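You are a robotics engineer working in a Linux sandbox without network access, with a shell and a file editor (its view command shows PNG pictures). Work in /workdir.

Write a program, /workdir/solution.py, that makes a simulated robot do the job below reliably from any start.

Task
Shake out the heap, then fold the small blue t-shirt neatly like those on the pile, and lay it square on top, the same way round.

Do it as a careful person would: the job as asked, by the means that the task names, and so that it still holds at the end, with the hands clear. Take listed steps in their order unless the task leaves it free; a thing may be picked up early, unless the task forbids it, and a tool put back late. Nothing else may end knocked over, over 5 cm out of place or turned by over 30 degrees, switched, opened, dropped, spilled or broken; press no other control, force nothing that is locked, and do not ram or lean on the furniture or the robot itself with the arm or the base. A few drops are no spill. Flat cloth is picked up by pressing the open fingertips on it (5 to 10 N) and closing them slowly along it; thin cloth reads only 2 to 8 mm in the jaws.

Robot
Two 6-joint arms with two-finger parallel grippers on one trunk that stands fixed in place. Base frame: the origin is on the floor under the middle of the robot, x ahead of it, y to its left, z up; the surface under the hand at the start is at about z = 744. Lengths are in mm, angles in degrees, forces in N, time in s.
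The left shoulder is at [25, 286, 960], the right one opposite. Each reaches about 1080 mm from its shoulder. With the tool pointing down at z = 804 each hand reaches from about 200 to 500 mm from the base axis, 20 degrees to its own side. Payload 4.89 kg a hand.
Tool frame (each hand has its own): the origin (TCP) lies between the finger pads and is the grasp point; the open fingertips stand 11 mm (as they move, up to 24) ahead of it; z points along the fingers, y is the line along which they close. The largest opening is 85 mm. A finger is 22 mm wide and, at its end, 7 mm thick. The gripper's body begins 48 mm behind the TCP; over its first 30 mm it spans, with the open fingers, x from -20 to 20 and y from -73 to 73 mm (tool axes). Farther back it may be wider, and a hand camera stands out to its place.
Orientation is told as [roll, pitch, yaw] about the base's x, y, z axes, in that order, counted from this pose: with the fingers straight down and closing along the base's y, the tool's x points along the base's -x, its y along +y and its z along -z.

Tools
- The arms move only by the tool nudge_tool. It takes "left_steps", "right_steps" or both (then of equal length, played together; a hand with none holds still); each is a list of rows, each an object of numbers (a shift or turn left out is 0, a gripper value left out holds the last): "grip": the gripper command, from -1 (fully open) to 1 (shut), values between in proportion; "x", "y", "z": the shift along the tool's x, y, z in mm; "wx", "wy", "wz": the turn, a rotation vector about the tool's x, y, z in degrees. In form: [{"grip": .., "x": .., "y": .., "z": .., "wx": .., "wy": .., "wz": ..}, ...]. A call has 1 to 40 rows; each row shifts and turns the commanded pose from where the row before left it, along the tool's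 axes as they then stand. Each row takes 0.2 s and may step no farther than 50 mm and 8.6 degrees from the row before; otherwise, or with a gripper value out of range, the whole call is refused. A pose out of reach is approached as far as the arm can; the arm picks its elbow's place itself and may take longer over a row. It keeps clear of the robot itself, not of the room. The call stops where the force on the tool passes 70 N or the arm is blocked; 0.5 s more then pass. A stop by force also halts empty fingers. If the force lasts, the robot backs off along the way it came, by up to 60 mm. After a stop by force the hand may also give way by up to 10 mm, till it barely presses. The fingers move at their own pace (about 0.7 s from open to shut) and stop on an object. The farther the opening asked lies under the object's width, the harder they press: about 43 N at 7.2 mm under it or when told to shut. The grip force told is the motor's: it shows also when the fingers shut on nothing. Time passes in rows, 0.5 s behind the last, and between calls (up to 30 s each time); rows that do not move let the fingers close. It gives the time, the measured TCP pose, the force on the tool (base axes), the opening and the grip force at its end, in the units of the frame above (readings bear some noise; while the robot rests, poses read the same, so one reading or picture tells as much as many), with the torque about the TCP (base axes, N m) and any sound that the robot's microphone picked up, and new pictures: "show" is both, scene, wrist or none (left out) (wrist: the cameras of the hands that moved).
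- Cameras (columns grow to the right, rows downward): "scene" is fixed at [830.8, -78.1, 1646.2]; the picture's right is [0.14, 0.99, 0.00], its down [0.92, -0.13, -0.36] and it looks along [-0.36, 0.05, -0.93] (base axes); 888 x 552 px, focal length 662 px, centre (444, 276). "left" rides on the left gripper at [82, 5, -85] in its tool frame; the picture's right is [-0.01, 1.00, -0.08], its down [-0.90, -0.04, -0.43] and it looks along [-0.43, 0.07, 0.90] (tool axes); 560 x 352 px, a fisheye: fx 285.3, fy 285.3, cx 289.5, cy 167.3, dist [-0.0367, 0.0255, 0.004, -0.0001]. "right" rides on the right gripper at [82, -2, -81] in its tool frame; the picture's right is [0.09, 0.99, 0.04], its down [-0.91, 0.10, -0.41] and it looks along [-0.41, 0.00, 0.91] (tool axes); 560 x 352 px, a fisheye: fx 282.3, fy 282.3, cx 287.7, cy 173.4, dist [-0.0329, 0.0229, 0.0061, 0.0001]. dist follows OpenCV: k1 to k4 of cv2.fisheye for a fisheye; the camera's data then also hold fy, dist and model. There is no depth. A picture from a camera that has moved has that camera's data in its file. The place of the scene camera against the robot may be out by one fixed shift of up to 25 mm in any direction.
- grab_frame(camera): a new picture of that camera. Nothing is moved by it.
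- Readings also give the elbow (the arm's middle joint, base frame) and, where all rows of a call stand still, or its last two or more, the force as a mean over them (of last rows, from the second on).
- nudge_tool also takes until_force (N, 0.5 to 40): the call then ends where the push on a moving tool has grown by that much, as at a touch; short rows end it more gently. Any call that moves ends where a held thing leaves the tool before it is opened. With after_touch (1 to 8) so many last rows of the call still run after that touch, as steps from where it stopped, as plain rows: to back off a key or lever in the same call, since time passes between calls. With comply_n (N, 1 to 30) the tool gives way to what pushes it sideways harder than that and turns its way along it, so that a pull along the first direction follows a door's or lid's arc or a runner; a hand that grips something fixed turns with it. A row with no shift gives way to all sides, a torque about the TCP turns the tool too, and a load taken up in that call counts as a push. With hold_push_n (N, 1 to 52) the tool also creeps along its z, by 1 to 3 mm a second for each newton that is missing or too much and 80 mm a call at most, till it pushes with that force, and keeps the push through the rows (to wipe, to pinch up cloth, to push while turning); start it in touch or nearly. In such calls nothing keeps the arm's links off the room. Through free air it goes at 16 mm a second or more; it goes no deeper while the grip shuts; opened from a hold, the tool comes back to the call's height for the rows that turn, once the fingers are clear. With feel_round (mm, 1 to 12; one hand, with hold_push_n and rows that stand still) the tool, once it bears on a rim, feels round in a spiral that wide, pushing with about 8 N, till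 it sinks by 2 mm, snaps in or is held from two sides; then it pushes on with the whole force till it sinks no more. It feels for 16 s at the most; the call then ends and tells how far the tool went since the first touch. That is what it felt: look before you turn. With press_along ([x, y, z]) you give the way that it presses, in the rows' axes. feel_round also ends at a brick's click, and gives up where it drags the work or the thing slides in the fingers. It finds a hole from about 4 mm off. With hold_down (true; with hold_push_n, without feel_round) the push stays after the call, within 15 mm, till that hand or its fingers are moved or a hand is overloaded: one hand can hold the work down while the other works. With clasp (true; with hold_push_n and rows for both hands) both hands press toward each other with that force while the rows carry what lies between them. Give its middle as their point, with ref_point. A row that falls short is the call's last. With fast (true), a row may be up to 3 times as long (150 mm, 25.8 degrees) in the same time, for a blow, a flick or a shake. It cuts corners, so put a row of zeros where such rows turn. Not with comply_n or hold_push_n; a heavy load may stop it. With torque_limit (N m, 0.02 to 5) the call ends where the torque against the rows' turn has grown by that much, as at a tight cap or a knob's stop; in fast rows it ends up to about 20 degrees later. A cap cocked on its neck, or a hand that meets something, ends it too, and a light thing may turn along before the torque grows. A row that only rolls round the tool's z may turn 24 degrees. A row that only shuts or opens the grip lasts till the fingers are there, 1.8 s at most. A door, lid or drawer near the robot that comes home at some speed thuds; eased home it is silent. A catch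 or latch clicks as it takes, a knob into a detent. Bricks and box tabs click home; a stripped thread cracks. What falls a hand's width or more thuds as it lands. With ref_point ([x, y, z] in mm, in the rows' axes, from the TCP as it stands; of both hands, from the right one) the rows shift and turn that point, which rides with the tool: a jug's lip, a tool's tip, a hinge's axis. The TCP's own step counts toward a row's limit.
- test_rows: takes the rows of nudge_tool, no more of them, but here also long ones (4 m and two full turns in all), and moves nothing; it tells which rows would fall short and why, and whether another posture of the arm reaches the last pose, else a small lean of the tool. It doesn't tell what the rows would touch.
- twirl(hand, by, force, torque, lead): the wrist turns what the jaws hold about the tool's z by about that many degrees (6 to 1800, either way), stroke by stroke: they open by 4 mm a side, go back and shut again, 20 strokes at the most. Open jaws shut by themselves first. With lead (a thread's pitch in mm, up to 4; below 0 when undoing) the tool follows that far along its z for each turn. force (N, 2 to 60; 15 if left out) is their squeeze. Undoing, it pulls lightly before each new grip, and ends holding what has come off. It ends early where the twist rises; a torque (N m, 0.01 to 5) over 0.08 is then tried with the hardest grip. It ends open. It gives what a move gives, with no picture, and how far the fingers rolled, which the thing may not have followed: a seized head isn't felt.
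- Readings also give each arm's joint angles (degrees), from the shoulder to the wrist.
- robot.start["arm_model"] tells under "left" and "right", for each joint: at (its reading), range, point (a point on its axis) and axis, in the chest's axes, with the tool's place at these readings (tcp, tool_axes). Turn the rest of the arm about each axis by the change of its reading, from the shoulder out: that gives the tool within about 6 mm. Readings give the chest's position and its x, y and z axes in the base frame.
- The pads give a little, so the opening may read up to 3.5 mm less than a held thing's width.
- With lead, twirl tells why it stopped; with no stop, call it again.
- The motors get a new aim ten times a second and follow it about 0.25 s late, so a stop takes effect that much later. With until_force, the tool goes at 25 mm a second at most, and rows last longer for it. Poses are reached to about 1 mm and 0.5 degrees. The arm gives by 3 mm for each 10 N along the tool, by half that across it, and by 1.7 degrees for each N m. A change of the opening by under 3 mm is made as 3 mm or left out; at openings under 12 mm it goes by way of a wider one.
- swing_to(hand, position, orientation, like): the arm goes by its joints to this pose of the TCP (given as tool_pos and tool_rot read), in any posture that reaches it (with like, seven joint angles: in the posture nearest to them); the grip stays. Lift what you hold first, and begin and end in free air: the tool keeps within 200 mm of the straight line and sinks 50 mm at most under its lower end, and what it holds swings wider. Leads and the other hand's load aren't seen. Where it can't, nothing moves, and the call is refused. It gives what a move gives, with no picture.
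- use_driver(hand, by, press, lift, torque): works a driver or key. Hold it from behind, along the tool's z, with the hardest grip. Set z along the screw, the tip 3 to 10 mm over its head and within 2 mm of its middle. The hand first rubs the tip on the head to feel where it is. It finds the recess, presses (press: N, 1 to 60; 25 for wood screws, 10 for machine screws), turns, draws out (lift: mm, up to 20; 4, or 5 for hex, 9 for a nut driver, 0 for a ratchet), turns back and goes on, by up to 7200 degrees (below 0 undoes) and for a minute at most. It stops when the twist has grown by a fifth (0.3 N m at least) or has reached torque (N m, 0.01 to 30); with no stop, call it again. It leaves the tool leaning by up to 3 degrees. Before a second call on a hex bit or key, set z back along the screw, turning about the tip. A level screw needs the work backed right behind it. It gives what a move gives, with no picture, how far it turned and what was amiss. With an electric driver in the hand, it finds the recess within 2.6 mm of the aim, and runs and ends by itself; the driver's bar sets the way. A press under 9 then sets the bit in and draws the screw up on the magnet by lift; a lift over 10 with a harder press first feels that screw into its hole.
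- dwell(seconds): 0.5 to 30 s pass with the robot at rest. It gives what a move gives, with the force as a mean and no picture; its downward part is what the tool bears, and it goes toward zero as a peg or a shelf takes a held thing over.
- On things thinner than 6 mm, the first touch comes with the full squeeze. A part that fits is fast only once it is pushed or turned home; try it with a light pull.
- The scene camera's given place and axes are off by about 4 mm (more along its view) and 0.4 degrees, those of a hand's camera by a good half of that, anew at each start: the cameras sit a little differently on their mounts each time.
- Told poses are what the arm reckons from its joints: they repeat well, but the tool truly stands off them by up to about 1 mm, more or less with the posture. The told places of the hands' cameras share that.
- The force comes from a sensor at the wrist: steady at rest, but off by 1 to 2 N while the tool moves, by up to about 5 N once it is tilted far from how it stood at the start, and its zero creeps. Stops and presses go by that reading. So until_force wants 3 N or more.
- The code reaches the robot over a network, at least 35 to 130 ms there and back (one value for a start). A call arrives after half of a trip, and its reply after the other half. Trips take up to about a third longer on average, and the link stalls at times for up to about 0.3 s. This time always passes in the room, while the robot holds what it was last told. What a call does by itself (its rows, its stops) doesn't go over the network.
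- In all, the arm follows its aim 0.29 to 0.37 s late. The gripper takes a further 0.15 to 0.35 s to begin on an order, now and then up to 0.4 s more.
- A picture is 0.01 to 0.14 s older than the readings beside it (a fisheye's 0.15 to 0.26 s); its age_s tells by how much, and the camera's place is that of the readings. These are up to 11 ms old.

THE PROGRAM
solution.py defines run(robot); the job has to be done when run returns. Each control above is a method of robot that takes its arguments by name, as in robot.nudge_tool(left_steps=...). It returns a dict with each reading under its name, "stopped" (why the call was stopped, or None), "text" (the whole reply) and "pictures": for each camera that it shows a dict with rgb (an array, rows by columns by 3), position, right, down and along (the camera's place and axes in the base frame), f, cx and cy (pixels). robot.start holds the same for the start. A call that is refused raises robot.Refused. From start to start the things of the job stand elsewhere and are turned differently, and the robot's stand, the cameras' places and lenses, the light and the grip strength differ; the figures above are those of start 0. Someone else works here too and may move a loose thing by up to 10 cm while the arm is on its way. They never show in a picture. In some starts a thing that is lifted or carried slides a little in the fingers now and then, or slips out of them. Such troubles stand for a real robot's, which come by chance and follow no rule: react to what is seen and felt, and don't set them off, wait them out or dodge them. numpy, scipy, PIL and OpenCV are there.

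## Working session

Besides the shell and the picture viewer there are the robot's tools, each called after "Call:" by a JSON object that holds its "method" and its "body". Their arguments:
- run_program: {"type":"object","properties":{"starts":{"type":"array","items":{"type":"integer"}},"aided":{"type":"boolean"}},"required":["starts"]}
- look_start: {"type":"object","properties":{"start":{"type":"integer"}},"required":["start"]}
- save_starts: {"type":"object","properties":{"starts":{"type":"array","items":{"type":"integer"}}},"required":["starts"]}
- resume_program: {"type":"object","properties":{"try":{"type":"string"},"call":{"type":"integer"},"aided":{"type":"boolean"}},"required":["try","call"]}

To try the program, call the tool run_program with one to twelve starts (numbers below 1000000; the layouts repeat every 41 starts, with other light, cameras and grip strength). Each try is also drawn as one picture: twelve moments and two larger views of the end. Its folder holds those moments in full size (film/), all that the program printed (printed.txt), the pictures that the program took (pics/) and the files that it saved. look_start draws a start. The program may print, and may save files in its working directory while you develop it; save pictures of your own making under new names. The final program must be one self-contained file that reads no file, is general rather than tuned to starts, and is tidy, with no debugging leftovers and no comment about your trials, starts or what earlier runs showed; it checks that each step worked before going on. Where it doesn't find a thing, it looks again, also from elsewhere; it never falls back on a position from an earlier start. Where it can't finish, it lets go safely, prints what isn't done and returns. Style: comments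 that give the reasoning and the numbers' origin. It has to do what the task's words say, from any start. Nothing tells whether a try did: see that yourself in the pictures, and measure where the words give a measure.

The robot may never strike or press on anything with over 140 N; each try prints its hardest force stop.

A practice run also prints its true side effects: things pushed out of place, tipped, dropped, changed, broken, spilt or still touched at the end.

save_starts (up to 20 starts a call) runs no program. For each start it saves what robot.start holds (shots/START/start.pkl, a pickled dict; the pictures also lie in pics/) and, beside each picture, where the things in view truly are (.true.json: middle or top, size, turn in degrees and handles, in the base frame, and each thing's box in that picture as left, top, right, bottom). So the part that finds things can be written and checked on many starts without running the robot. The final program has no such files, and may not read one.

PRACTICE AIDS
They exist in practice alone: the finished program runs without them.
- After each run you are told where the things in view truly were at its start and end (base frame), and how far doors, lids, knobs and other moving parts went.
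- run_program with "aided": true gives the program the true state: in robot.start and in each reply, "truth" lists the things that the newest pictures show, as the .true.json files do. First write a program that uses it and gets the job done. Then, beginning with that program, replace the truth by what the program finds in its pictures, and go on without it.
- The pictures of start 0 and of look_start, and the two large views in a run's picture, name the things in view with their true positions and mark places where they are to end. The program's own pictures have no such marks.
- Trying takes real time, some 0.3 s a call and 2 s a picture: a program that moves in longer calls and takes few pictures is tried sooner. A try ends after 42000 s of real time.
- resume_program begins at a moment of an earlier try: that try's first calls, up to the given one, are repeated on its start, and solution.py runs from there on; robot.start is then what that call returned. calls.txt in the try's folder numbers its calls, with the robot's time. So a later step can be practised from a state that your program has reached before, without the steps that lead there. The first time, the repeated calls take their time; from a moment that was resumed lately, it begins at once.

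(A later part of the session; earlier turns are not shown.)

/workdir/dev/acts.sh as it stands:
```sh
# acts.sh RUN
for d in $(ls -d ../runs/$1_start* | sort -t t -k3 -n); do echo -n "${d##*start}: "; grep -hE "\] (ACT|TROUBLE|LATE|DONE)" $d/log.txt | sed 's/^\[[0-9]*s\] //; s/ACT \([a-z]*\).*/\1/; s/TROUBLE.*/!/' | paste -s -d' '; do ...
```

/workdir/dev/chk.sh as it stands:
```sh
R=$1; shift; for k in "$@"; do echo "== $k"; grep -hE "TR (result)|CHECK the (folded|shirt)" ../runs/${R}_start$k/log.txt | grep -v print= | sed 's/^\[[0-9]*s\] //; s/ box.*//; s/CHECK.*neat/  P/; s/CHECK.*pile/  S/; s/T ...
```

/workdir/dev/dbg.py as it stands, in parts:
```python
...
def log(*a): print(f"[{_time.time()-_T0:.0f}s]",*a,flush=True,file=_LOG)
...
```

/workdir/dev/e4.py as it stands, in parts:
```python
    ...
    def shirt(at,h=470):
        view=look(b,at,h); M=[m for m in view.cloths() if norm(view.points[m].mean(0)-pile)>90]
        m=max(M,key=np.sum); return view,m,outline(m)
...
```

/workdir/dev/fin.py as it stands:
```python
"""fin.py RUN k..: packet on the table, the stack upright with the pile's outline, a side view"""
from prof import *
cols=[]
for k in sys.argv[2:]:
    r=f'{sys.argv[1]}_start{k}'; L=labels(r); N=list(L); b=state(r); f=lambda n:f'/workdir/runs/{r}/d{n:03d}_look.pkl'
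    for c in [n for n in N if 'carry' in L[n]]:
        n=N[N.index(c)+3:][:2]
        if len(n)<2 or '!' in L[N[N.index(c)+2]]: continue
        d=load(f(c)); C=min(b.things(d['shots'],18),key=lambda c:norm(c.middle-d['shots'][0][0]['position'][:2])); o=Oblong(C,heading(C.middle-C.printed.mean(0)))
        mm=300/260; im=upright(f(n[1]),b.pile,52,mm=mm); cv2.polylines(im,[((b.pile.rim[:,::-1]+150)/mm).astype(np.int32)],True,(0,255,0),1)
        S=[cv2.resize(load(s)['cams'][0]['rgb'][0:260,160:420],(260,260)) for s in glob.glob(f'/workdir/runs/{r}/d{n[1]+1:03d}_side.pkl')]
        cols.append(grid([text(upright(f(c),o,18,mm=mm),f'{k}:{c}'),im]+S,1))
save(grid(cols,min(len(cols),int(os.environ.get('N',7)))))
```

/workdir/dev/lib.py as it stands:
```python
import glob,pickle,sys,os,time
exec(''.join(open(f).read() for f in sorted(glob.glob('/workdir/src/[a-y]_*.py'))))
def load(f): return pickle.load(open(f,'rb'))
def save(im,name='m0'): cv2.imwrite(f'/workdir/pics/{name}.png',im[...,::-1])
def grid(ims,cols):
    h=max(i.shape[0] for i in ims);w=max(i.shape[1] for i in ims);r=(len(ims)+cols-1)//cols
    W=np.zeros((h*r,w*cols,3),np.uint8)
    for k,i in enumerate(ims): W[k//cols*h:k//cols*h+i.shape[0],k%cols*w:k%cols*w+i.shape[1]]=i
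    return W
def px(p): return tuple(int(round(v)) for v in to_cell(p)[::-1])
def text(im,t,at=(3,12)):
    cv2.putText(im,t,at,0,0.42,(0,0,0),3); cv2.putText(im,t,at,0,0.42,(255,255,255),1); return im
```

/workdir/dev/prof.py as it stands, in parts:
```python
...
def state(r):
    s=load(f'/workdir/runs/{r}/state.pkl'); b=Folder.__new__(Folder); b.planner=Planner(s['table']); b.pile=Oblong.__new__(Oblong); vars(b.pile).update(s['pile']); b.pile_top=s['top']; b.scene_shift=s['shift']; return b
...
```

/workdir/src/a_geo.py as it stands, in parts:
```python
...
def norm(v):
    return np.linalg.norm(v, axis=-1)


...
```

Call:
{"method": "run_program", "body": {"starts": [123,125,127,128,129,131,136,137,138,139,140,179], "aided": true}}

```text
start 123: the program ran to its end; ended at 703 s after 379 calls; force stops 0; side effects: none; picture: runs/015_start123/film.png
truly, at the start (base frame, mm): small blue t-shirt middle [744.0, 37.0, 779.0], its own corners (two of the hem, then the upper outer ends) [[754.0, 80.0, 746.0], [770.0, 29.0, 746.0], [745.0, -79.0, 745.0], [689.0, 81.0, 745.0]], the middle of its top edge [741.0, 7.0, 801.0], 18% lying open; folded small t-shirt middle [420.0, -51.0, 774.0]; folded small t-shirt middle [412.0, -49.0, 754.0]; guest towel middle [453.0, -498.0, 963.0], its own corners [[451.0, -349.0, 856.0], [432.0, -636.0, 860.0], [454.0, -634.0, 861.0], [472.0, -357.0, 866.0]], 7% lying open; wash cloth middle [638.0, -411.0, 775.0], its own corners [[642.0, -313.0, 712.0], [613.0, -501.0, 718.0], [651.0, -501.0, 722.0], [651.0, -313.0, 728.0]], 12% lying open
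truly, at the end (base frame, mm): small blue t-shirt middle [412.0, -48.0, 793.0], its own corners (two of the hem, then the upper outer ends) [[491.0, -106.0, 791.0], [431.0, -130.0, 795.0], [448.0, -76.0, 785.0], [406.0, -109.0, 794.0]], the middle of its top edge [463.0, -129.0, 794.0], 26% lying open; folded small t-shirt middle [420.0, -50.0, 772.0]; folded small t-shirt middle [411.0, -49.0, 754.0]
A step failed: the first fold is uneven (side 66).
The shirt lies folded on the pile.

start 125: the program ran to its end; ended at 714 s after 372 calls; force stops 0; side effects: none; picture: runs/015_start125/film.png
truly, at the start (base frame, mm): small blue t-shirt middle [730.0, -73.0, 761.0], its own corners (two of the hem, then the upper outer ends) [[680.0, -75.0, 734.0], [729.0, -109.0, 734.0], [774.0, -151.0, 750.0], [740.0, 19.0, 734.0]], the middle of its top edge [811.0, -161.0, 742.0], 22% lying open; guest towel middle [438.0, -517.0, 952.0], its own corners [[441.0, -369.0, 844.0], [413.0, -655.0, 849.0], [435.0, -654.0, 849.0], [462.0, -377.0, 855.0]], 7% lying open; wash cloth middle [626.0, -436.0, 764.0], its own corners [[633.0, -339.0, 700.0], [598.0, -526.0, 706.0], [636.0, -527.0, 711.0], [642.0, -339.0, 717.0]], 12% lying open; hand towel middle [692.0, -587.0, 932.0], its own corners [[705.0, -447.0, 804.0], [670.0, -724.0, 810.0], [681.0, -718.0, 810.0], [711.0, -452.0, 815.0]], 6% lying open; folded small t-shirt middle [414.0, -56.0, 763.0]; folded small t-shirt middle [407.0, -61.0, 743.0]
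truly, at the end (base frame, mm): small blue t-shirt middle [403.0, -50.0, 779.0], its own corners (two of the hem, then the upper outer ends) [[515.0, -52.0, 789.0], [489.0, -74.0, 788.0], [449.0, -30.0, 772.0], [403.0, -123.0, 785.0]], the middle of its top edge [496.0, -76.0, 789.0], 25% lying open; folded small t-shirt middle [411.0, -55.0, 758.0]; folded small t-shirt middle [406.0, -60.0, 741.0]
The shirt lies folded on the pile.

start 127: the program ran to its end; ended at 606 s after 321 calls; force stops 0; side effects: none; picture: runs/015_start127/film.png
truly, at the start (base frame, mm): small blue t-shirt middle [739.0, 133.0, 775.0], its own corners (two of the hem, then the upper outer ends) [[661.0, 127.0, 745.0], [732.0, 138.0, 745.0], [791.0, 37.0, 744.0], [683.0, 209.0, 744.0]], the middle of its top edge [824.0, 113.0, 748.0], 21% lying open; guest towel middle [501.0, -424.0, 962.0], its own corners [[484.0, -277.0, 854.0], [495.0, -564.0, 859.0], [516.0, -560.0, 860.0], [506.0, -282.0, 865.0]], 7% lying open; folded small t-shirt middle [432.0, 24.0, 773.0]; folded small t-shirt middle [430.0, 16.0, 753.0]
truly, at the end (base frame, mm): small blue t-shirt middle [430.0, 19.0, 790.0], its own corners (two of the hem, then the upper outer ends) [[496.0, 76.0, 797.0], [499.0, 68.0, 793.0], [445.0, 61.0, 783.0], [496.0, 3.0, 787.0]], the middle of its top edge [516.0, 59.0, 788.0], 25% lying open; folded small t-shirt middle [428.0, 22.0, 769.0]; folded small t-shirt middle [428.0, 14.0, 752.0]
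The shirt lies folded on the pile.

start 128: the program ran to its end; ended at 642 s after 342 calls; force stops 0; side effects: none; picture: runs/015_start128/film.png
truly, at the start (base frame, mm): small blue t-shirt middle [782.0, 85.0, 775.0], its own corners (two of the hem, then the upper outer ends) [[734.0, 104.0, 747.0], [738.0, 80.0, 751.0], [831.0, 8.0, 745.0], [694.0, 74.0, 745.0]], the middle of its top edge [813.0, 87.0, 746.0], 18% lying open; folded small t-shirt middle [445.0, -3.0, 774.0]; folded small t-shirt middle [440.0, -9.0, 754.0]; guest towel middle [575.0, -459.0, 963.0], its own corners [[550.0, -313.0, 856.0], [577.0, -599.0, 860.0], [598.0, -594.0, 861.0], [572.0, -317.0, 866.0]], 7% lying open
truly, at the end (base frame, mm): small blue t-shirt middle [438.0, 2.0, 797.0], its own corners (two of the hem, then the upper outer ends) [[532.0, 16.0, 787.0], [530.0, -7.0, 795.0], [470.0, -21.0, 793.0], [468.0, -54.0, 804.0]], the middle of its top edge [537.0, 6.0, 798.0], 24% lying open; folded small t-shirt middle [444.0, -3.0, 773.0]; folded small t-shirt middle [439.0, -9.0, 754.0]
A step failed: the first fold is uneven (side 50).
The shirt lies folded on the pile.

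start 129: the program ran to its end; ended at 378 s after 211 calls; force stops 0; side effects: none; picture: runs/015_start129/film.png
truly, at the start (base frame, mm): small blue t-shirt middle [748.0, 151.0, 771.0], its own corners (two of the hem, then the upper outer ends) [[670.0, 142.0, 741.0], [741.0, 155.0, 741.0], [804.0, 57.0, 741.0], [688.0, 225.0, 741.0]], the middle of its top edge [833.0, 135.0, 745.0], 21% lying open; guest towel middle [533.0, -415.0, 959.0], its own corners [[510.0, -269.0, 851.0], [532.0, -555.0, 856.0], [553.0, -550.0, 856.0], [531.0, -273.0, 861.0]], 7% lying open; folded small t-shirt middle [410.0, 42.0, 770.0]; folded small t-shirt middle [409.0, 34.0, 749.0]
truly, at the end (base frame, mm): small blue t-shirt middle [403.0, 38.0, 793.0], its own corners (two of the hem, then the upper outer ends) [[467.0, 108.0, 796.0], [501.0, 61.0, 797.0], [408.0, 84.0, 788.0], [446.0, -1.0, 799.0]], the middle of its top edge [486.0, 81.0, 802.0], 25% lying open; folded small t-shirt middle [408.0, 42.0, 768.0]; folded small t-shirt middle [408.0, 34.0, 749.0]
The shirt lies folded on the pile.

start 131: the program ran to its end; ended at 408 s after 227 calls; force stops 0; side effects: none; picture: runs/015_start131/film.png
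truly, at the start (base frame, mm): small blue t-shirt middle [735.0, 168.0, 773.0], its own corners (two of the hem, then the upper outer ends) [[801.0, 134.0, 739.0], [786.0, 169.0, 739.0], [735.0, 258.0, 739.0], [813.0, 170.0, 739.0]], the middle of its top edge [685.0, 208.0, 764.0], 17% lying open; guest towel middle [547.0, -389.0, 957.0], its own corners [[522.0, -242.0, 849.0], [549.0, -529.0, 853.0], [570.0, -523.0, 854.0], [543.0, -246.0, 859.0]], 7% lying open; folded small t-shirt middle [417.0, 64.0, 767.0]; folded small t-shirt middle [411.0, 59.0, 747.0]
truly, at the end (base frame, mm): small blue t-shirt middle [404.0, 66.0, 794.0], its own corners (two of the hem, then the upper outer ends) [[505.0, 79.0, 795.0], [506.0, 38.0, 799.0], [426.0, 100.0, 787.0], [429.0, 16.0, 796.0]], the middle of its top edge [508.0, 63.0, 803.0], 25% lying open; folded small t-shirt middle [417.0, 64.0, 767.0]; folded small t-shirt middle [411.0, 59.0, 747.0]
The shirt lies folded on the pile.

start 136: the program ran to its end; ended at 1064 s after 548 calls; force stops 0; side effects: none; picture: runs/015_start136/film.png
truly, at the start (base frame, mm): small blue t-shirt middle [704.0, 40.0, 778.0], its own corners (two of the hem, then the upper outer ends) [[649.0, 20.0, 747.0], [710.0, 47.0, 747.0], [784.0, 24.0, 746.0], [662.0, 90.0, 746.0]], the middle of its top edge [715.0, 103.0, 747.0], 20% lying open; guest towel middle [442.0, -494.0, 964.0], its own corners [[443.0, -346.0, 856.0], [419.0, -632.0, 861.0], [441.0, -631.0, 862.0], [464.0, -353.0, 867.0]], 7% lying open; folded small t-shirt middle [394.0, -26.0, 775.0]; folded small t-shirt middle [394.0, -34.0, 755.0]; wash cloth middle [629.0, -410.0, 776.0], its own corners [[634.0, -313.0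, 713.0], [602.0, -500.0, 719.0], [640.0, -501.0, 723.0], [643.0, -313.0, 729.0]], 12% lying open
truly, at the end (base frame, mm): small blue t-shirt middle [391.0, -31.0, 793.0], its own corners (two of the hem, then the upper outer ends) [[457.0, 61.0, 807.0], [490.0, 11.0, 794.0], [408.0, 17.0, 788.0], [447.0, -69.0, 798.0]], the middle of its top edge [460.0, 25.0, 797.0], 25% lying open; folded small t-shirt middle [388.0, -32.0, 772.0]; folded small t-shirt middle [390.0, -39.0, 754.0]
A step failed: the shirt did not come to lie flat.
The shirt lies folded on the pile.

start 137: the program ran to its end; ended at 382 s after 213 calls; force stops 0; side effects: none; picture: runs/015_start137/film.png
truly, at the start (base frame, mm): small blue t-shirt middle [811.0, 75.0, 765.0], its own corners (two of the hem, then the upper outer ends) [[810.0, 42.0, 732.0], [806.0, 75.0, 732.0], [867.0, 146.0, 732.0], [904.0, 25.0, 737.0]], the middle of its top edge [777.0, 128.0, 764.0], 16% lying open; guest towel middle [498.0, -454.0, 950.0], its own corners [[481.0, -307.0, 842.0], [491.0, -594.0, 846.0], [512.0, -590.0, 847.0], [503.0, -312.0, 852.0]], 7% lying open; hand towel middle [758.0, -490.0, 929.0], its own corners [[753.0, -350.0, 802.0], [754.0, -629.0, 807.0], [764.0, -622.0, 808.0], [760.0, -354.0, 813.0]], 6% lying open; wash cloth middle [673.0, -349.0, 762.0], its own corners [[668.0, -252.0, 698.0], [657.0, -442.0, 704.0], [695.0, -439.0, 708.0], [677.0, -251.0, 714.0]], 12% lying open; folded small t-shirt middle [469.0, -1.0, 760.0]; folded small t-shirt middle [462.0, -6.0, 740.0]
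truly, at the end (base frame, mm): small blue t-shirt middle [464.0, 3.0, 783.0], its own corners (two of the hem, then the upper outer ends) [[575.0, 4.0, 782.0], [569.0, -36.0, 779.0], [488.0, 31.0, 779.0], [499.0, -59.0, 788.0]], the middle of its top edge [552.0, -12.0, 787.0], 24% lying open; folded small t-shirt middle [464.0, -1.0, 759.0]; folded small t-shirt middle [459.0, -6.0, 740.0]
The shirt lies folded on the pile.

start 138: the program ran to its end; ended at 425 s after 233 calls; force stops 0; side effects: none; picture: runs/015_start138/film.png
truly, at the start (base frame, mm): small blue t-shirt middle [736.0, 107.0, 764.0], its own corners (two of the hem, then the upper outer ends) [[657.0, 103.0, 734.0], [729.0, 111.0, 734.0], [785.0, 9.0, 733.0], [681.0, 184.0, 733.0]], the middle of its top edge [819.0, 85.0, 737.0], 21% lying open; guest towel middle [481.0, -443.0, 951.0], its own corners [[469.0, -296.0, 843.0], [471.0, -583.0, 848.0], [492.0, -580.0, 849.0], [490.0, -301.0, 854.0]], 7% lying open; folded small t-shirt middle [474.0, 4.0, 762.0]; folded small t-shirt middle [476.0, -4.0, 742.0]; wash cloth middle [659.0, -343.0, 763.0], its own corners [[657.0, -246.0, 700.0], [641.0, -435.0, 706.0], [679.0, -433.0, 710.0], [665.0, -245.0, 716.0]], 12% lying open
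truly, at the end (base frame, mm): small blue t-shirt middle [469.0, 6.0, 777.0], its own corners (two of the hem, then the upper outer ends) [[501.0, 107.0, 776.0], [525.0, 77.0, 781.0], [459.0, 61.0, 775.0], [522.0, 40.0, 778.0]], the middle of its top edge [537.0, 79.0, 786.0], 26% lying open; folded small t-shirt middle [471.0, 0.0, 757.0]; folded small t-shirt middle [474.0, -7.0, 740.0]
The shirt lies folded on the pile.

start 139: the program ran to its end; ended at 400 s after 232 calls; force stops 0; side effects: none; picture: runs/015_start139/film.png
truly, at the start (base frame, mm): small blue t-shirt middle [811.0, 94.0, 774.0], its own corners (two of the hem, then the upper outer ends) [[794.0, 125.0, 736.0], [846.0, 8.0, 736.0], [806.0, 17.0, 765.0], [750.0, 33.0, 736.0]], the middle of its top edge [760.0, 105.0, 818.0], 17% lying open; folded small t-shirt middle [415.0, 15.0, 765.0]; guest towel middle [504.0, -426.0, 954.0], its own corners [[486.0, -279.0, 846.0], [499.0, -566.0, 851.0], [520.0, -562.0, 851.0], [507.0, -284.0, 856.0]], 7% lying open; folded small t-shirt middle [410.0, 8.0, 744.0]; wash cloth middle [678.0, -319.0, 766.0], its own corners [[672.0, -222.0, 702.0], [664.0, -412.0, 708.0], [701.0, -408.0, 712.0], [680.0, -221.0, 718.0]], 12% lying open
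truly, at the end (base frame, mm): small blue t-shirt middle [406.0, 19.0, 781.0], its own corners (two of the hem, then the upper outer ends) [[496.0, 58.0, 788.0], [507.0, 39.0, 785.0], [427.0, 62.0, 777.0], [457.0, -41.0, 783.0]], the middle of its top edge [512.0, 34.0, 789.0], 25% lying open; folded small t-shirt middle [413.0, 15.0, 761.0]; folded small t-shirt middle [410.0, 8.0, 743.0]
The shirt lies folded on the pile.

start 140: the program ran to its end; ended at 414 s after 231 calls; force stops 0; side effects: none; picture: runs/015_start140/film.png
truly, at the start (base frame, mm): small blue t-shirt middle [752.0, 93.0, 777.0], its own corners (two of the hem, then the upper outer ends) [[761.0, 136.0, 744.0], [779.0, 85.0, 744.0], [758.0, -23.0, 744.0], [696.0, 134.0, 744.0]], the middle of its top edge [751.0, 63.0, 799.0], 18% lying open; folded small t-shirt middle [442.0, -4.0, 773.0]; guest towel middle [483.0, -453.0, 962.0], its own corners [[475.0, -305.0, 854.0], [467.0, -592.0, 859.0], [489.0, -589.0, 859.0], [496.0, -311.0, 865.0]], 7% lying open; folded small t-shirt middle [442.0, -12.0, 753.0]; wash cloth middle [664.0, -359.0, 774.0], its own corners [[664.0, -261.0, 710.0], [643.0, -450.0, 716.0], [680.0, -449.0, 721.0], [673.0, -261.0, 727.0]], 12% lying open
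truly, at the end (base frame, mm): small blue t-shirt middle [438.0, -3.0, 793.0], its own corners (two of the hem, then the upper outer ends) [[508.0, 70.0, 793.0], [517.0, 52.0, 793.0], [430.0, 65.0, 788.0], [489.0, -36.0, 797.0]], the middle of its top edge [521.0, 59.0, 795.0], 25% lying open; folded small t-shirt middle [442.0, -4.0, 771.0]; folded small t-shirt middle [442.0, -12.0, 752.0]
The shirt lies folded on the pile.

start 179: the program ran to its end; ended at 416 s after 231 calls; force stops 0; side effects: none; picture: runs/015_start179/film.png
truly, at the start (base frame, mm): small blue t-shirt middle [736.0, 107.0, 764.0], its own corners (two of the hem, then the upper outer ends) [[657.0, 103.0, 734.0], [729.0, 111.0, 734.0], [785.0, 9.0, 733.0], [681.0, 184.0, 733.0]], the middle of its top edge [819.0, 85.0, 737.0], 21% lying open; guest towel middle [481.0, -443.0, 951.0], its own corners [[469.0, -296.0, 843.0], [471.0, -583.0, 848.0], [492.0, -580.0, 849.0], [490.0, -301.0, 854.0]], 7% lying open; hand towel middle [741.0, -486.0, 931.0], its own corners [[739.0, -345.0, 804.0], [733.0, -625.0, 809.0], [744.0, -618.0, 810.0], [746.0, -350.0, 815.0]], 6% lying open; folded small t-shirt middle [474.0, 4.0, 762.0]; folded small t-shirt middle [476.0, -4.0, 742.0]; wash cloth middle [659.0, -343.0, 763.0], its own corners [[657.0, -246.0, 700.0], [641.0, -435.0, 706.0], [679.0, -433.0, 710.0], [665.0, -245.0, 716.0]], 12% lying open
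truly, at the end (base frame, mm): small blue t-shirt middle [467.0, 4.0, 779.0], its own corners (two of the hem, then the upper outer ends) [[478.0, 121.0, 793.0], [541.0, 75.0, 787.0], [481.0, 45.0, 769.0], [477.0, 19.0, 783.0]], the middle of its top edge [523.0, 84.0, 786.0], 29% lying open; folded small t-shirt middle [472.0, 2.0, 759.0]; folded small t-shirt middle [475.0, -5.0, 741.0]
The shirt lies folded on the pile.
```

```bash
cd /workdir/dev; export OMP_NUM_THREADS=1; K="123 125 127 128 129 131 136 137 138 139 140 179"; sh acts.sh 015 | cut -c1-220; sh chk.sh 015 $K | sed 's/ hem \[\[.*\] \[\[/ [[/'; python3 roll.py 015; grep -h PAT ../runs/015*/log.txt | cut -d' ' -f5- | paste - - - -; N=6 python3 fin.py 015 $K
```

```text
123: draw rough rough swap hem swap hem first ! draw rough rough swap hem first second half carry DONE 671.4
125: draw draw rough rough rough swap draw rough rough swap hem swap hem first second half carry DONE 684.0
127: draw rough rough rough swap draw rough rough swap hem first second half carry DONE 573.3
128: draw draw rough rough swap hem first ! draw rough rough swap hem first second half carry DONE 641.9
129: draw rough rough swap hem first second half carry DONE 377.7
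131: draw draw rough rough swap hem first second half carry DONE 407.6
136: draw rough rough rough draw rough rough swap hem swap hem draw rough rough rough swap ! swap hem swap hem swap hem first second half carry DONE 1033.2
137: draw rough rough swap hem first second half carry DONE 381.6
138: draw rough rough swap hem first second half carry DONE 393.5
139: draw rough rough swap hem first second half carry DONE 369.4
140: draw rough rough swap hem first second half carry DONE 382.2
179: draw rough rough swap hem first second half carry DONE 383.2
== 123	  P length=-22 width=-7 taper=-20 bulge=5 fill=100 front=-11 aside=4   S height=31 overhang=20! longer=-6 wider=27! along=-9 aside=6  top 79 [[89, -9, 52], [-5, -4, 55]]
== 125	  P length=-5 width=-11 taper=3 bulge=3 fill=96 front=2 aside=6   S height=36 overhang=5 longer=-5 wider=6 along=-8 aside=8  top 76 [[87, 0, 62], [-11, 4, 53]]
== 127	  P length=-4 width=-16 taper=-15 bulge=3 fill=96 front=10 aside=-11   S height=31 overhang=12 longer=-7 wider=9 along=6 aside=-10  top 75 [[92, -11, 51], [-3, -2, 52]]
== 128	  P length=-8 width=-15 taper=-10 bulge=5 fill=98 front=-0 aside=1   S height=29 overhang=11 longer=-3 wider=6 along=-3 aside=6  top 71 [[93, 11, 54], [-6, 4, 53]]
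== 129	  P length=-12 width=-15 taper=-8 bulge=3 fill=96 front=-8 aside=-0   S height=35 overhang=11 longer=-1 wider=8 along=-13 aside=4  top 73 [[86, -13, 62], [-7, -3, 53]]
== 131	  P length=5 width=-2 taper=-9 bulge=5 fill=97 front=-3 aside=2   S height=37 overhang=5 longer=11 wider=5 along=-9 aside=2  top 92 [[95, 6, 65], [-9, 4, 56]]
== 136	  P length=-12 width=-20 taper=-19 bulge=3 fill=96 front=-13 aside=2   S height=32 overhang=10 longer=7 wider=5 along=-11 aside=1  top 75 [[83, -9, 57], [-4, -5, 54]]
== 137	  P length=-18 width=-24 taper=-3 bulge=2 fill=97 front=-8 aside=-2   S height=33 overhang=2 longer=-3 wider=-2 along=-11 aside=-2  top 73 [[84, -1, 56], [-5, 1, 52]]
== 138	  P length=-7 width=-15 taper=-11 bulge=2 fill=97 front=8 aside=-5   S height=30 overhang=14 longer=2 wider=24! along=1 aside=-3  top 78 [[99, -14, 58], [0, 3, 53]]
== 139	  P length=-1 width=-14 taper=-3 bulge=2 fill=96 front=7 aside=-0   S height=33 overhang=6 longer=7 wider=0 along=2 aside=6  top 73 [[98, 2, 55], [-8, 4, 52]]
== 140	  P length=2 width=-18 taper=-5 bulge=3 fill=96 front=7 aside=-4   S height=35 overhang=5 longer=4 wider=-4 along=8 aside=0  top 72 [[103, -1, 54], [-1, 4, 53]]
== 179	  P length=-16 width=-5 taper=-17 bulge=4 fill=97 front=-1 aside=-5   S height=31 overhang=24! longer=-3 wider=42! along=-4 aside=1  top 77 [[101, -4, 57], [2, 4, 52]]
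pile | pinch L R | top | end | packet fold, collar | stack fold, collar | spread L R
 -54 |   9  12 |  12   6 |  12   5 |  90  91 |  85  80 |  88  89 |  97 111 |  13  31 015_start123
 -12 |  16   6 |   7   8 |   7   5 |  85  83 |  84  85 |  86  80 |  89  95 |   5  10 015_start125
 -10 |  14  14 |   7   3 |   9   7 |  78  76 |  79  73 |  74  79 |  92  86 |  13  13 015_start137
  -3 |  12   7 |   9   9 |   7   9 |  90  91 |  87  85 |  92  90 |  94  97 |   7  11 015_start131
  -2 |  21   3 |   9   8 |   8   9 |  85  83 |  82  82 |  83  82 | 101  88 |  20   6 015_start128
   9 |  14   8 |   9   5 |   5   9 |  82  83 |  81  83 |  84  79 |  92  86 |  11   4 015_start139
  33 |  23  -1 |   8   4 |   8   8 |  84  86 |  79  83 |  82  85 |  83 105 |   4  21 015_start127
  34 |  17   4 |   9   6 |   8   8 |  85  82 |  81  81 |  86  80 |  87 101 |   5  20 015_start129
  40 |  15   9 |   6   6 |   6  10 |  82  81 |  83  81 |  83  82 |  87  90 |   4   9 015_start140
  43 |  13  11 |   9   3 |   9   8 |  82  82 |  77  81 |  84  81 |  85 101 |   8  21 015_start136
  58 |  33 -22 |   6   3 |   4  12 |  83  82 |  79  81 |  83  80 | 102 101 |  23  20 015_start138
  59 |  26 -21 |   7   5 |   7  11 |  91  90 |  87  84 |  99  86 | 113 110 |  26  26 015_start179
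[87.0172408  88.06323762] [93.36190053 93.71365557]
80 53.9	80 52.9	73 50.9	69 48.9
78 51.2	78 50.2	74 48.2	70 46.2
75 51.5	74 50.5	72 47.5	68 46.5
74 53.0	73 52.0	71 50.0	71 48.0
77 51.9	77 50.9	77 47.9	70 44.9
72 50.3	72 49.3	72 48.3	70 46.3
73 53.1	73 52.1	70 51.1	70 50.1
77 50.8	76 49.8	74 48.8	73 46.8
```

View /workdir/pics/m0.png

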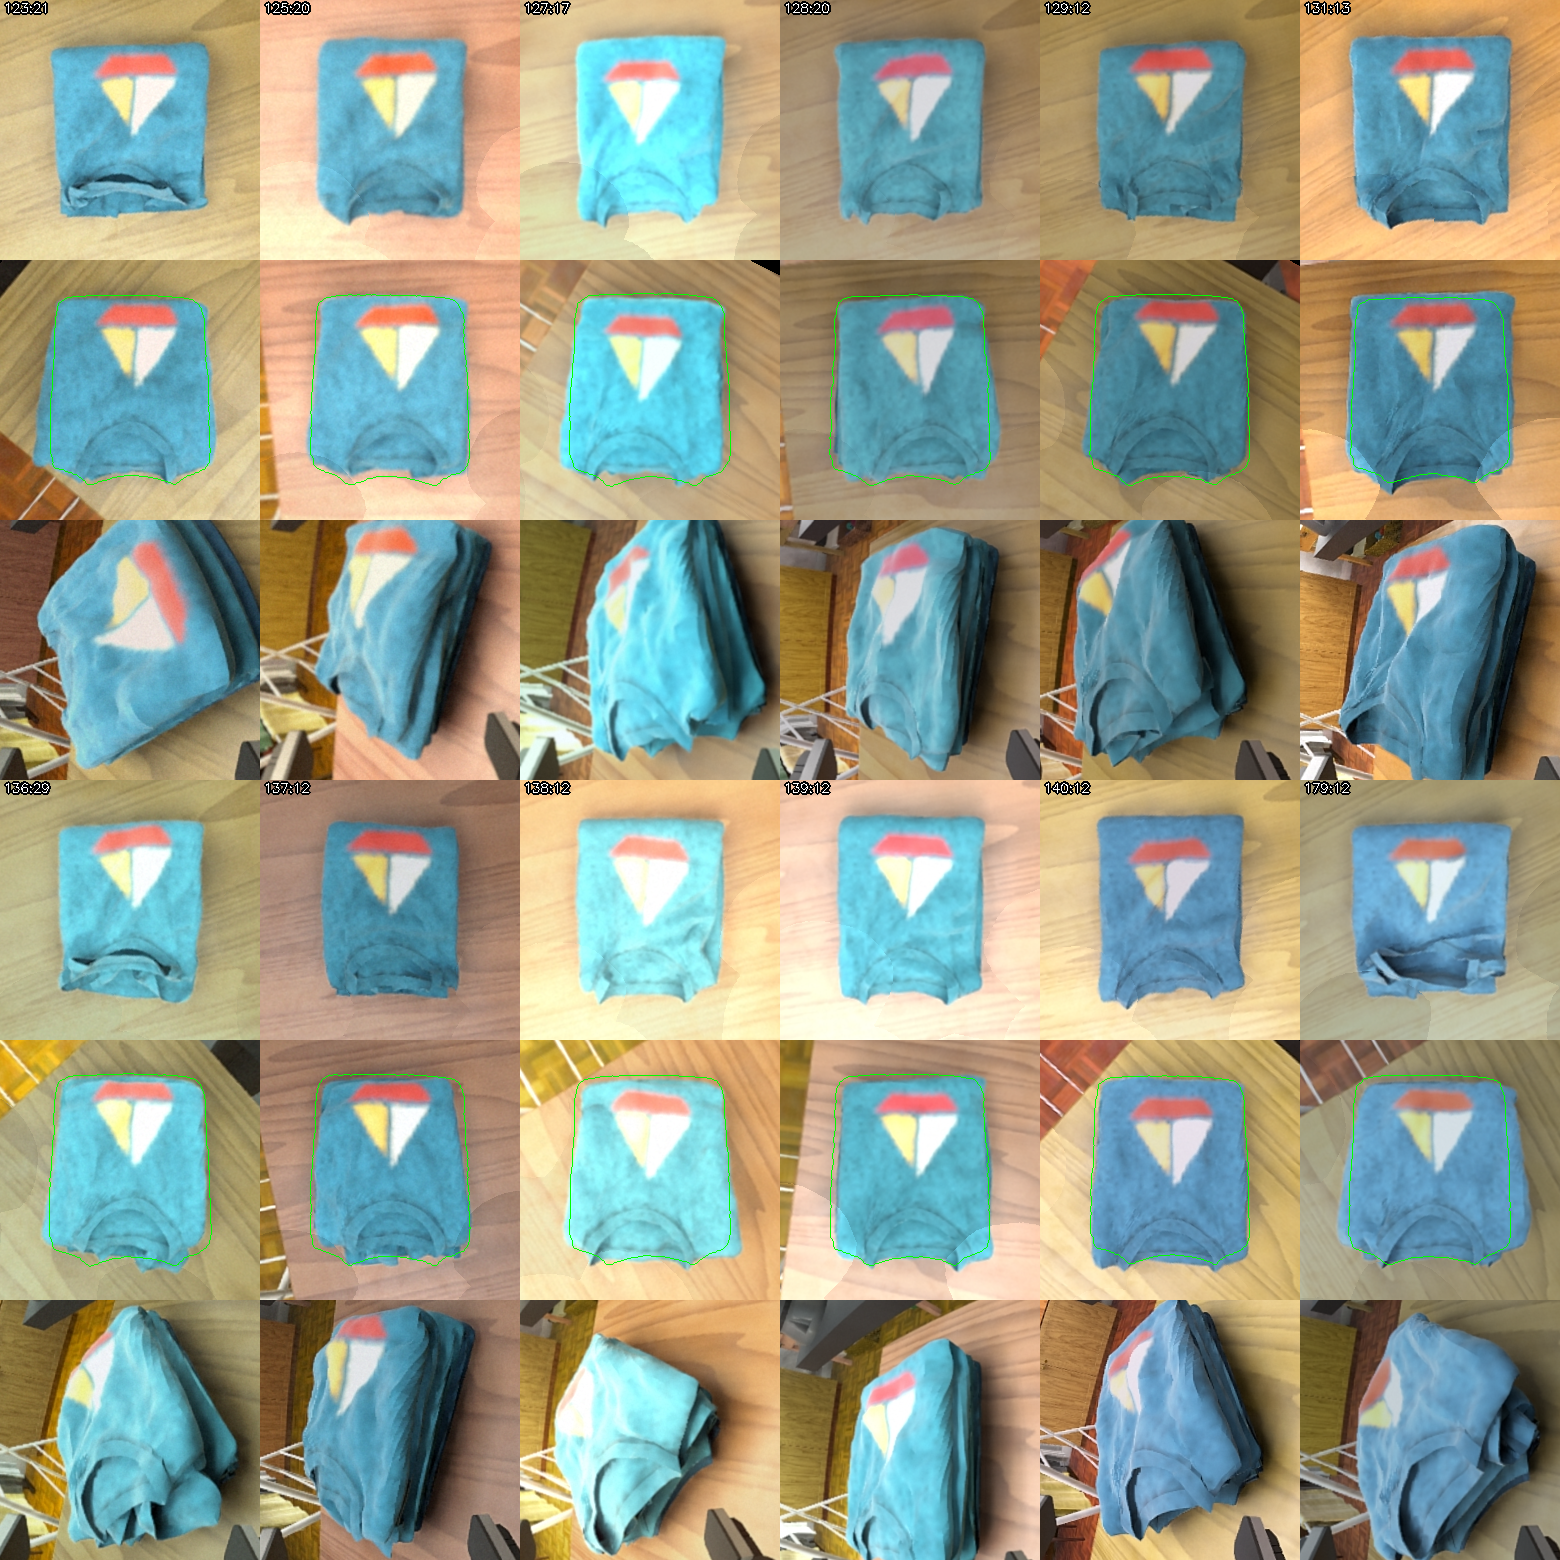

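```bash
cd /workdir/dev; export OMP_NUM_THREADS=1; grep -h "TR pile" ../runs/015_start123/log.txt; cat > tb.py <<'E'
import glob,re,sys,numpy as np,pickle
R=[]
for r in sorted(sum([glob.glob(f'/workdir/runs/{a}_start*') for a in sys.argv[1:]],[])):
    t=open(r+'/log.txt').read()
    if 'TR result' not in t: continue
    g=lambda tag:[np.array(eval(x)) for x in re.findall(rf'TR {tag} top \d+ own (.*) neck,c (.*) box (.*)',t)[-1]]
    own,nc,box=g('result'); po=g('packet')[0]; so=g('strip')[0]; a=pickle.load(open(r+'/state.pkl','rb'))['pile']['angle']
    c=t[t.rindex('ACT carry'):]; c=c[c.index('hold_push'):]; w=re.findall(r' w([\d.]+) R.* w([\d.]+)',c)[1]; P=[eval(x) for x in re.findall(r'L (\[[^]]*\]).* R (\[[^]]*\])',c)[1]]
    S=dict(re.findall(r'(\w+)=(-?\d+)',re.findall('CHECK the shirt.*',t)[-1])); sw=re.findall(r'second.*width=(-?\d+).*taper=(-?\d+)',t)[-1]
    R.append((round(a),'%4d %s box %3d x %3d wider %3s | strip %3s %3s sleeves %4d%4d ->%4d%4d ->%4d%4d | hem%4d%4d ->%4d%4d | w %s %s lean %d %d'%(a,r[14:].replace('_start',':').ljust(7),*sorted(np.linalg.norm(box[[1,3],:2]-box[0,:2],axis=1)),S['wider'],*sw,*-so[2:,1],*po[2:,1],*own[2:,1],*po[:2,1],*own[:2,1],*w,*[np.hypot(*p[3:5]) for p in P])))
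for x in sorted(R): print(x[1])
E
python3 tb.py 014 015; python3 -c "
import pickle,glob
d=pickle.load(open(sorted(glob.glob('/workdir/runs/015_start179/*side.pkl'))[0],'rb')); print(d['truth'])"
```

```text
[7005s] TR pile [([[0, 1, 30]], [[90, 93, 36], [-115, 69, 32], [-115, -70, 30], [89, -93, 37]]), ([[-6, -6, 10]], [[88, 82, 18], [-115, 69, 13], [-122, -71, 12], [78, -103, 17]])]
 -54 014:82  box 190 x 191 wider  15 | strip -20  -3 sleeves   62 -60 ->  57 -69 ->  35 -58 | hem   6 -17 ->  32 -20 | w 4.3 5.0 lean 13 36
 -54 015:123 box 179 x 198 wider  27 | strip -15   2 sleeves   54 -54 ->  29 -51 ->   5 -44 | hem  16 -33 ->  26 -36 | w 6.8 5.3 lean 33 40
 -23 014:101 box 163 x 198 wider  -7 | strip -19   4 sleeves   50 -60 ->  42 -59 ->  41 -56 | hem  15 -14 ->  11  -9 | w 7.1 6.5 lean 32 50
 -12 014:84  box 171 x 196 wider   8 | strip  -9  -5 sleeves   58 -51 ->  64 -60 ->  58 -42 | hem  25 -14 ->  47  -4 | w 6.3 5.9 lean 18 49
 -12 015:125 box 180 x 194 wider   6 | strip -20  22 sleeves   44 -65 ->  41 -65 ->  34 -65 | hem  19  -2 ->  27   1 | w 6.8 6.5 lean 34 49
 -10 015:137 box 136 x 203 wider  -2 | strip -27  16 sleeves   31 -64 ->  35 -65 ->  32 -55 | hem   1 -30 ->  19 -22 | w 4.7 4.4 lean 72 92
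  -6 014:94  box 146 x 209 wider   9 | strip -11  -7 sleeves   47 -64 ->  36 -65 ->  32 -51 | hem  17 -21 ->   9 -11 | w 6.7 6.1 lean 40 42
  -7 014:89  box 186 x 194 wider   5 | strip -19  -2 sleeves   60 -71 ->  60 -73 ->  53 -50 | hem  12 -12 ->  43 -14 | w 6.5 5.9 lean 27 38
  -2 015:131 box 163 x 197 wider   5 | strip -11  -8 sleeves   64 -52 ->  41 -50 ->  39 -45 | hem  27 -20 ->  22 -19 | w 7.6 7.2 lean 31 38
  -3 014:85  box 164 x 200 wider   6 | strip -16  -8 sleeves   53 -49 ->  38 -55 ->  36 -60 | hem  13 -10 ->  21  -1 | w 6.4 6.4 lean 36 36
  -1 015:128 box 158 x 199 wider   6 | strip -18  -4 sleeves   38 -63 -> -25 -65 -> -18 -51 | hem  18 -23 ->  21  -2 | w 6.8 7.6 lean 37 48
  -1 014:87  box 183 x 208 wider  16 | strip  -3   6 sleeves   50 -27 ->  35 -37 ->  27 -39 | hem  43 -13 ->  23 -20 | w 6.6 4.5 lean 35 40
   1 014:83  box 177 x 184 wider   5 | strip -18   8 sleeves   59 -22 ->  50 -26 ->  40 -31 | hem  13 -10 ->  26   2 | w 7.1 6.0 lean 21 42
   9 015:139 box 172 x 194 wider   0 | strip -22  -6 sleeves   42 -69 ->  41 -73 ->  43 -62 | hem  15 -26 ->  28   7 | w 7.2 6.5 lean 31 64
  33 015:127 box 167 x 194 wider   9 | strip -19   2 sleeves   41 -50 ->  29 -54 ->  26 -50 | hem  25   0 ->  14   3 | w 5.1 6.5 lean 71 70
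  33 014:86  box 171 x 182 wider  17 | strip  -7  -8 sleeves   56 -30 -> -26 -30 -> -32 -16 | hem  22 -20 ->  21 -67 | w 3.5 3.8 lean 29 55
  33 014:88  box 168 x 193 wider  16 | strip -16  -5 sleeves   48 -55 ->   7 -55 ->  -5 -49 | hem  14 -35 ->   7 -71 | w 6.0 6.4 lean 29 45
  33 015:129 box 132 x 211 wider   8 | strip -21   9 sleeves   34 -44 ->  32 -56 ->  32 -60 | hem  23 -37 ->  20 -38 | w 4.8 5.2 lean 33 51
  40 014:99  box 193 x 194 wider  17 | strip -14 -14 sleeves   59 -23 ->  46 -42 ->  16 -44 | hem  24 -16 ->  22 -33 | w 6.0 6.5 lean 46 58
  40 015:140 box 170 x 203 wider  -4 | strip -19  -7 sleeves   50 -59 ->  68 -62 ->  63 -55 | hem   3 -25 ->  15  -5 | w 4.7 5.5 lean 69 86
  42 015:136 box 159 x 175 wider   5 | strip -24  13 sleeves   31 -67 ->  34 -65 ->  20 -69 | hem  24 -54 ->  19 -42 | w 4.8 4.4 lean 68 82
  58 015:138 box 179 x 198 wider  24 | strip -21  -3 sleeves   46 -40 ->  56 -43 ->  40 -27 | hem   9  -9 ->  30  -8 | w 5.3 6.0 lean 67 81
  58 015:179 box 178 x 189 wider  42 | strip  -9  11 sleeves   49 -23 ->  33 -24 ->  13   2 | hem  35 -28 ->  55 -24 | w 3.9 4.4 lean 61 82
{'shirt': {'name': 'small blue t-shirt', 'centre': [467.0, 5.0, 784.0], 'corners': [[605.0, 20.0, 789.0], [456.0, 135.0, 776.0], [338.0, -31.0, 777.0], [494.0, -120.0, 771.0]], 'top_z': 809.0, 'own_corners': [[480.0, 125.0, 794.0], [541.0, 73.0, 788.0], [481.0, 45.0, 778.0], [477.0, 19.0, 791.0]], 'lies_open': 0.29, 'neck': [525.0, 86.0, 789.0]}, 'pile': [{'name': 'folded small t-shirt', 'centre': [472.0, 2.0, 761.0], 'corners': [[598.0, 29.0, 752.0], [441.0, 127.0, 766.0], [354.0, -60.0, 758.0], [473.0, -133.0, 759.0]], 'top_z': 772.0}, {'name': 'folded small t-shirt', 'centre': [475.0, -5.0, 742.0], 'corners': [[602.0, 16.0, 733.0], [448.0, 120.0, 733.0], [355.0, -61.0,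 742.0], [470.0, -139.0, 743.0]], 'top_z': 752.0}]}
```

```bash
cd /workdir/dev; export OMP_NUM_THREADS=1; python3 ff.py 015 | cut -c1-36 | paste - - -; cp ../pics/m0.png ../pics/m1.png; cat stages.py; grep -h HEM ../runs/015_start136/log.txt | cut -c8-120;  grep -h HEM ../runs/015_start12[57]/log.txt | grep -v "None\|drawn" | cut -c8-120
```

```text
015:123:12 side 151 310 area 113 w 2	015:123:19 side 237 244 area 110 w 2	015:125:18 side 232 236 area 106 w 3
015:127:15 side 233 241 area 109 w 3	015:128:11 side 194 295 area 112 w 2	015:128:18 side 239 242 area 111 w 2
015:129:10 side 224 232 area 105 w 1	015:131:11 side 242 246 area 112 w 4	015:136:27 side 216 237 area 106 w 2
015:137:10 side 225 237 area 106 w 2	015:138:10 side 239 243 area 109 w 2	015:139:10 side 237 239 area 108 w 4
015:140:10 side 235 243 area 111 w 3	015:179:10 side 239 244 area 109 w 2	
from lib import *
import re
def crop(im,x0=250,x1=880,y0=130,y1=830):
    a,b=px([x0,y0]),px([x1,y1]); return np.ascontiguousarray(im[max(a[1],0):b[1],max(a[0],0):b[0]])
def around(v,c,r,scale=1.0):
    n=int(r*scale); g=np.moveaxis(np.indices((n,n)),0,-1)*(2/scale)+np.array(c[:2])-r
    return sample(v,to_cell(g)[...,::-1])
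def tile(f,marks=True,r=300,scale=0.7,label=''):
    d=load(f);v=TopView(d['shots'],d.get('level',d['table']+6));im=v.rgb.copy();t=d['truth'].get('shirt')
    if t and marks:
        for p,c in zip(t['own_corners']+[t['neck']],[(255,0,0),(255,0,255),(255,255,0),(255,255,255),(0,255,0)]): cv2.circle(im,px(p),2,c,-1)
    eye=d['shots'][0][0]['position'][:2]; C=[v.points[m] for m in v.cloths()]
    c=min([(p.min(0)+p.max(0))/2 for p in C],key=lambda c:norm(c-eye),default=eye)
    return text(around(im,c,r,scale),re.sub(r'.*start(\d+)/d0*(\d+)_.*',r'\1:\2 ',f)+label)
def labels(r):
    out={};n=None
    for l in open(f'/workdir/runs/{r}/log.txt'):
        m=re.search(r'dump (\d+) look',l)
        if m: n=int(m[1]); out[n]=''
        m=re.search(r"\] \['.*?(\w+)'\]",l) or re.search(r'ACT (\w+)',l)
        if m and n: out[n]+=m[1]+' '
        if 'TROUBLE' in l and n: out[n]+='!'
    return out
if __name__=='__main__':
    ims=[];n=int(sys.argv[2]);skip=int(sys.argv[3])
    for r in sys.argv[4:]:
        L=labels(r); T=[tile(f'/workdir/runs/{r}/d{k:03d}_look.pkl',label=L[k],scale=min(1,6.6/n)) for k in list(L)[skip:][:n]]
        ims+=T+[T[0]*0]*(n-len(T))
    save(grid(ims,n),sys.argv[1])
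EM None False area 31896.0 print 3640.0 whole True [34.7, 35.1] None
HEM drawn False area 57352.0 print 0.0 whole True [10.1, 10.1] None
HEM ends False area 59920.0 print 0.0 whole True [8.4, 11.7] None
 HEM apex False area 98004.0 print 0.0 whole True [3.1, 10.3] None
 HEM apex again False area 118012.0 print 5492.0 whole True [12.4, 15.2] None
 HEM drawn False area 41148.0 print 196.0 whole True [10.1, 11.0] None
 HEM ends False area 69464.0 print 0.0 whole True [14.8, 15.2] None
 HEM apex True area 93780.0 print 0.0 whole True [9.7, 13.4] [[-10.0, 146.0], [225.0, 166.0]]
 HEM turned True area 84140.0 print 52.0 whole True [10.4, 10.5] [[13.0, -155.0], [235.0, -181.0]]
 HEM laid True area 121692.0 print 0.0 whole True [9.8, 11.8] [[10.0, 162.0], [276.0, 156.0]]
 HEM turned True area 83740.0 print 0.0 whole True [6.2, 11.8] [[-12.0, 153.0], [220.0, 123.0]]
 HEM laid False area 118416.0 print 4576.0 whole True [12.4, 13.3] None
 HEM drawn False area 45936.0 print 0.0 whole True [11.0, 12.4] None
 HEM ends False area 117836.0 print 5364.0 whole True [8.5, 12.8] None
 HEM apex False area 86196.0 print 0.0 whole True [14.2, 15.6] None
 HEM apex again True area 102784.0 print 0.0 whole True [2.6, 4.8] [[4.0, 153.0], [12.0, -148.0]]
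 HEM None True area 92824.0 print 0.0 whole True [4.0, 10.0] [[20.0, -158.0], [7.0, 142.0]]
 HEM turned True area 95500.0 print 0.0 whole True [2.9, 7.8] [[4.0, -157.0], [15.0, 132.0]]
 HEM laid True area 126844.0 print 5360.0 whole True [3.7, 14.3] [[19.0, 156.0], [12.0, -122.0]]
 HEM turned True area 90888.0 print 16.0 whole True [4.7, 9.1] [[12.0, 140.0], [16.0, -129.0]]
 HEM laid True area 135760.0 print 0.0 whole True [6.3, 14.1] [[16.0, -142.0], [29.0, 122.0]]
 HEM turned True area 83532.0 print 0.0 whole True [3.9, 8.1] [[2.0, -142.0], [10.0, 124.0]]
 HEM laid True area 133436.0 print 5284.0 whole True [4.0, 14.4] [[19.0, 143.0], [20.0, -117.0]]
 HEM apex again True area 90644.0 print 4600.0 whole True [6.3, 9.7] [[258.0, -144.0], [299.0, 66.0]]
 HEM apex True area 99784.0 print 0.0 whole True [6.5, 6.5] [[-0.0, -135.0], [-8.0, 133.0]]
 HEM turned True area 92828.0 print 8.0 whole True [2.5, 7.5] [[8.0, 155.0], [13.0, -140.0]]
 HEM laid True area 137644.0 print 0.0 whole True [2.4, 15.1] [[1.0, -163.0], [2.0, 141.0]]
 HEM turned True area 85312.0 print 0.0 whole True [2.9, 10.4] [[8.0, -163.0], [16.0, 141.0]]
 HEM laid True area 135236.0 print 5520.0 whole True [2.1, 16.4] [[8.0, 155.0], [6.0, -145.0]]
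 HEM apex again True area 98504.0 print 0.0 whole True [8.3, 10.3] [[-17.0, 139.0], [228.0, 178.0]]
 HEM apex True area 113720.0 print 0.0 whole True [2.3, 7.5] [[2.0, -135.0], [2.0, 146.0]]
 HEM turned True area 88588.0 print 1768.0 whole True [3.0, 9.7] [[15.0, 134.0], [3.0, -141.0]]
 HEM laid True area 131632.0 print 5284.0 whole True [2.1, 15.3] [[7.0, 139.0], [2.0, -147.0]]
```

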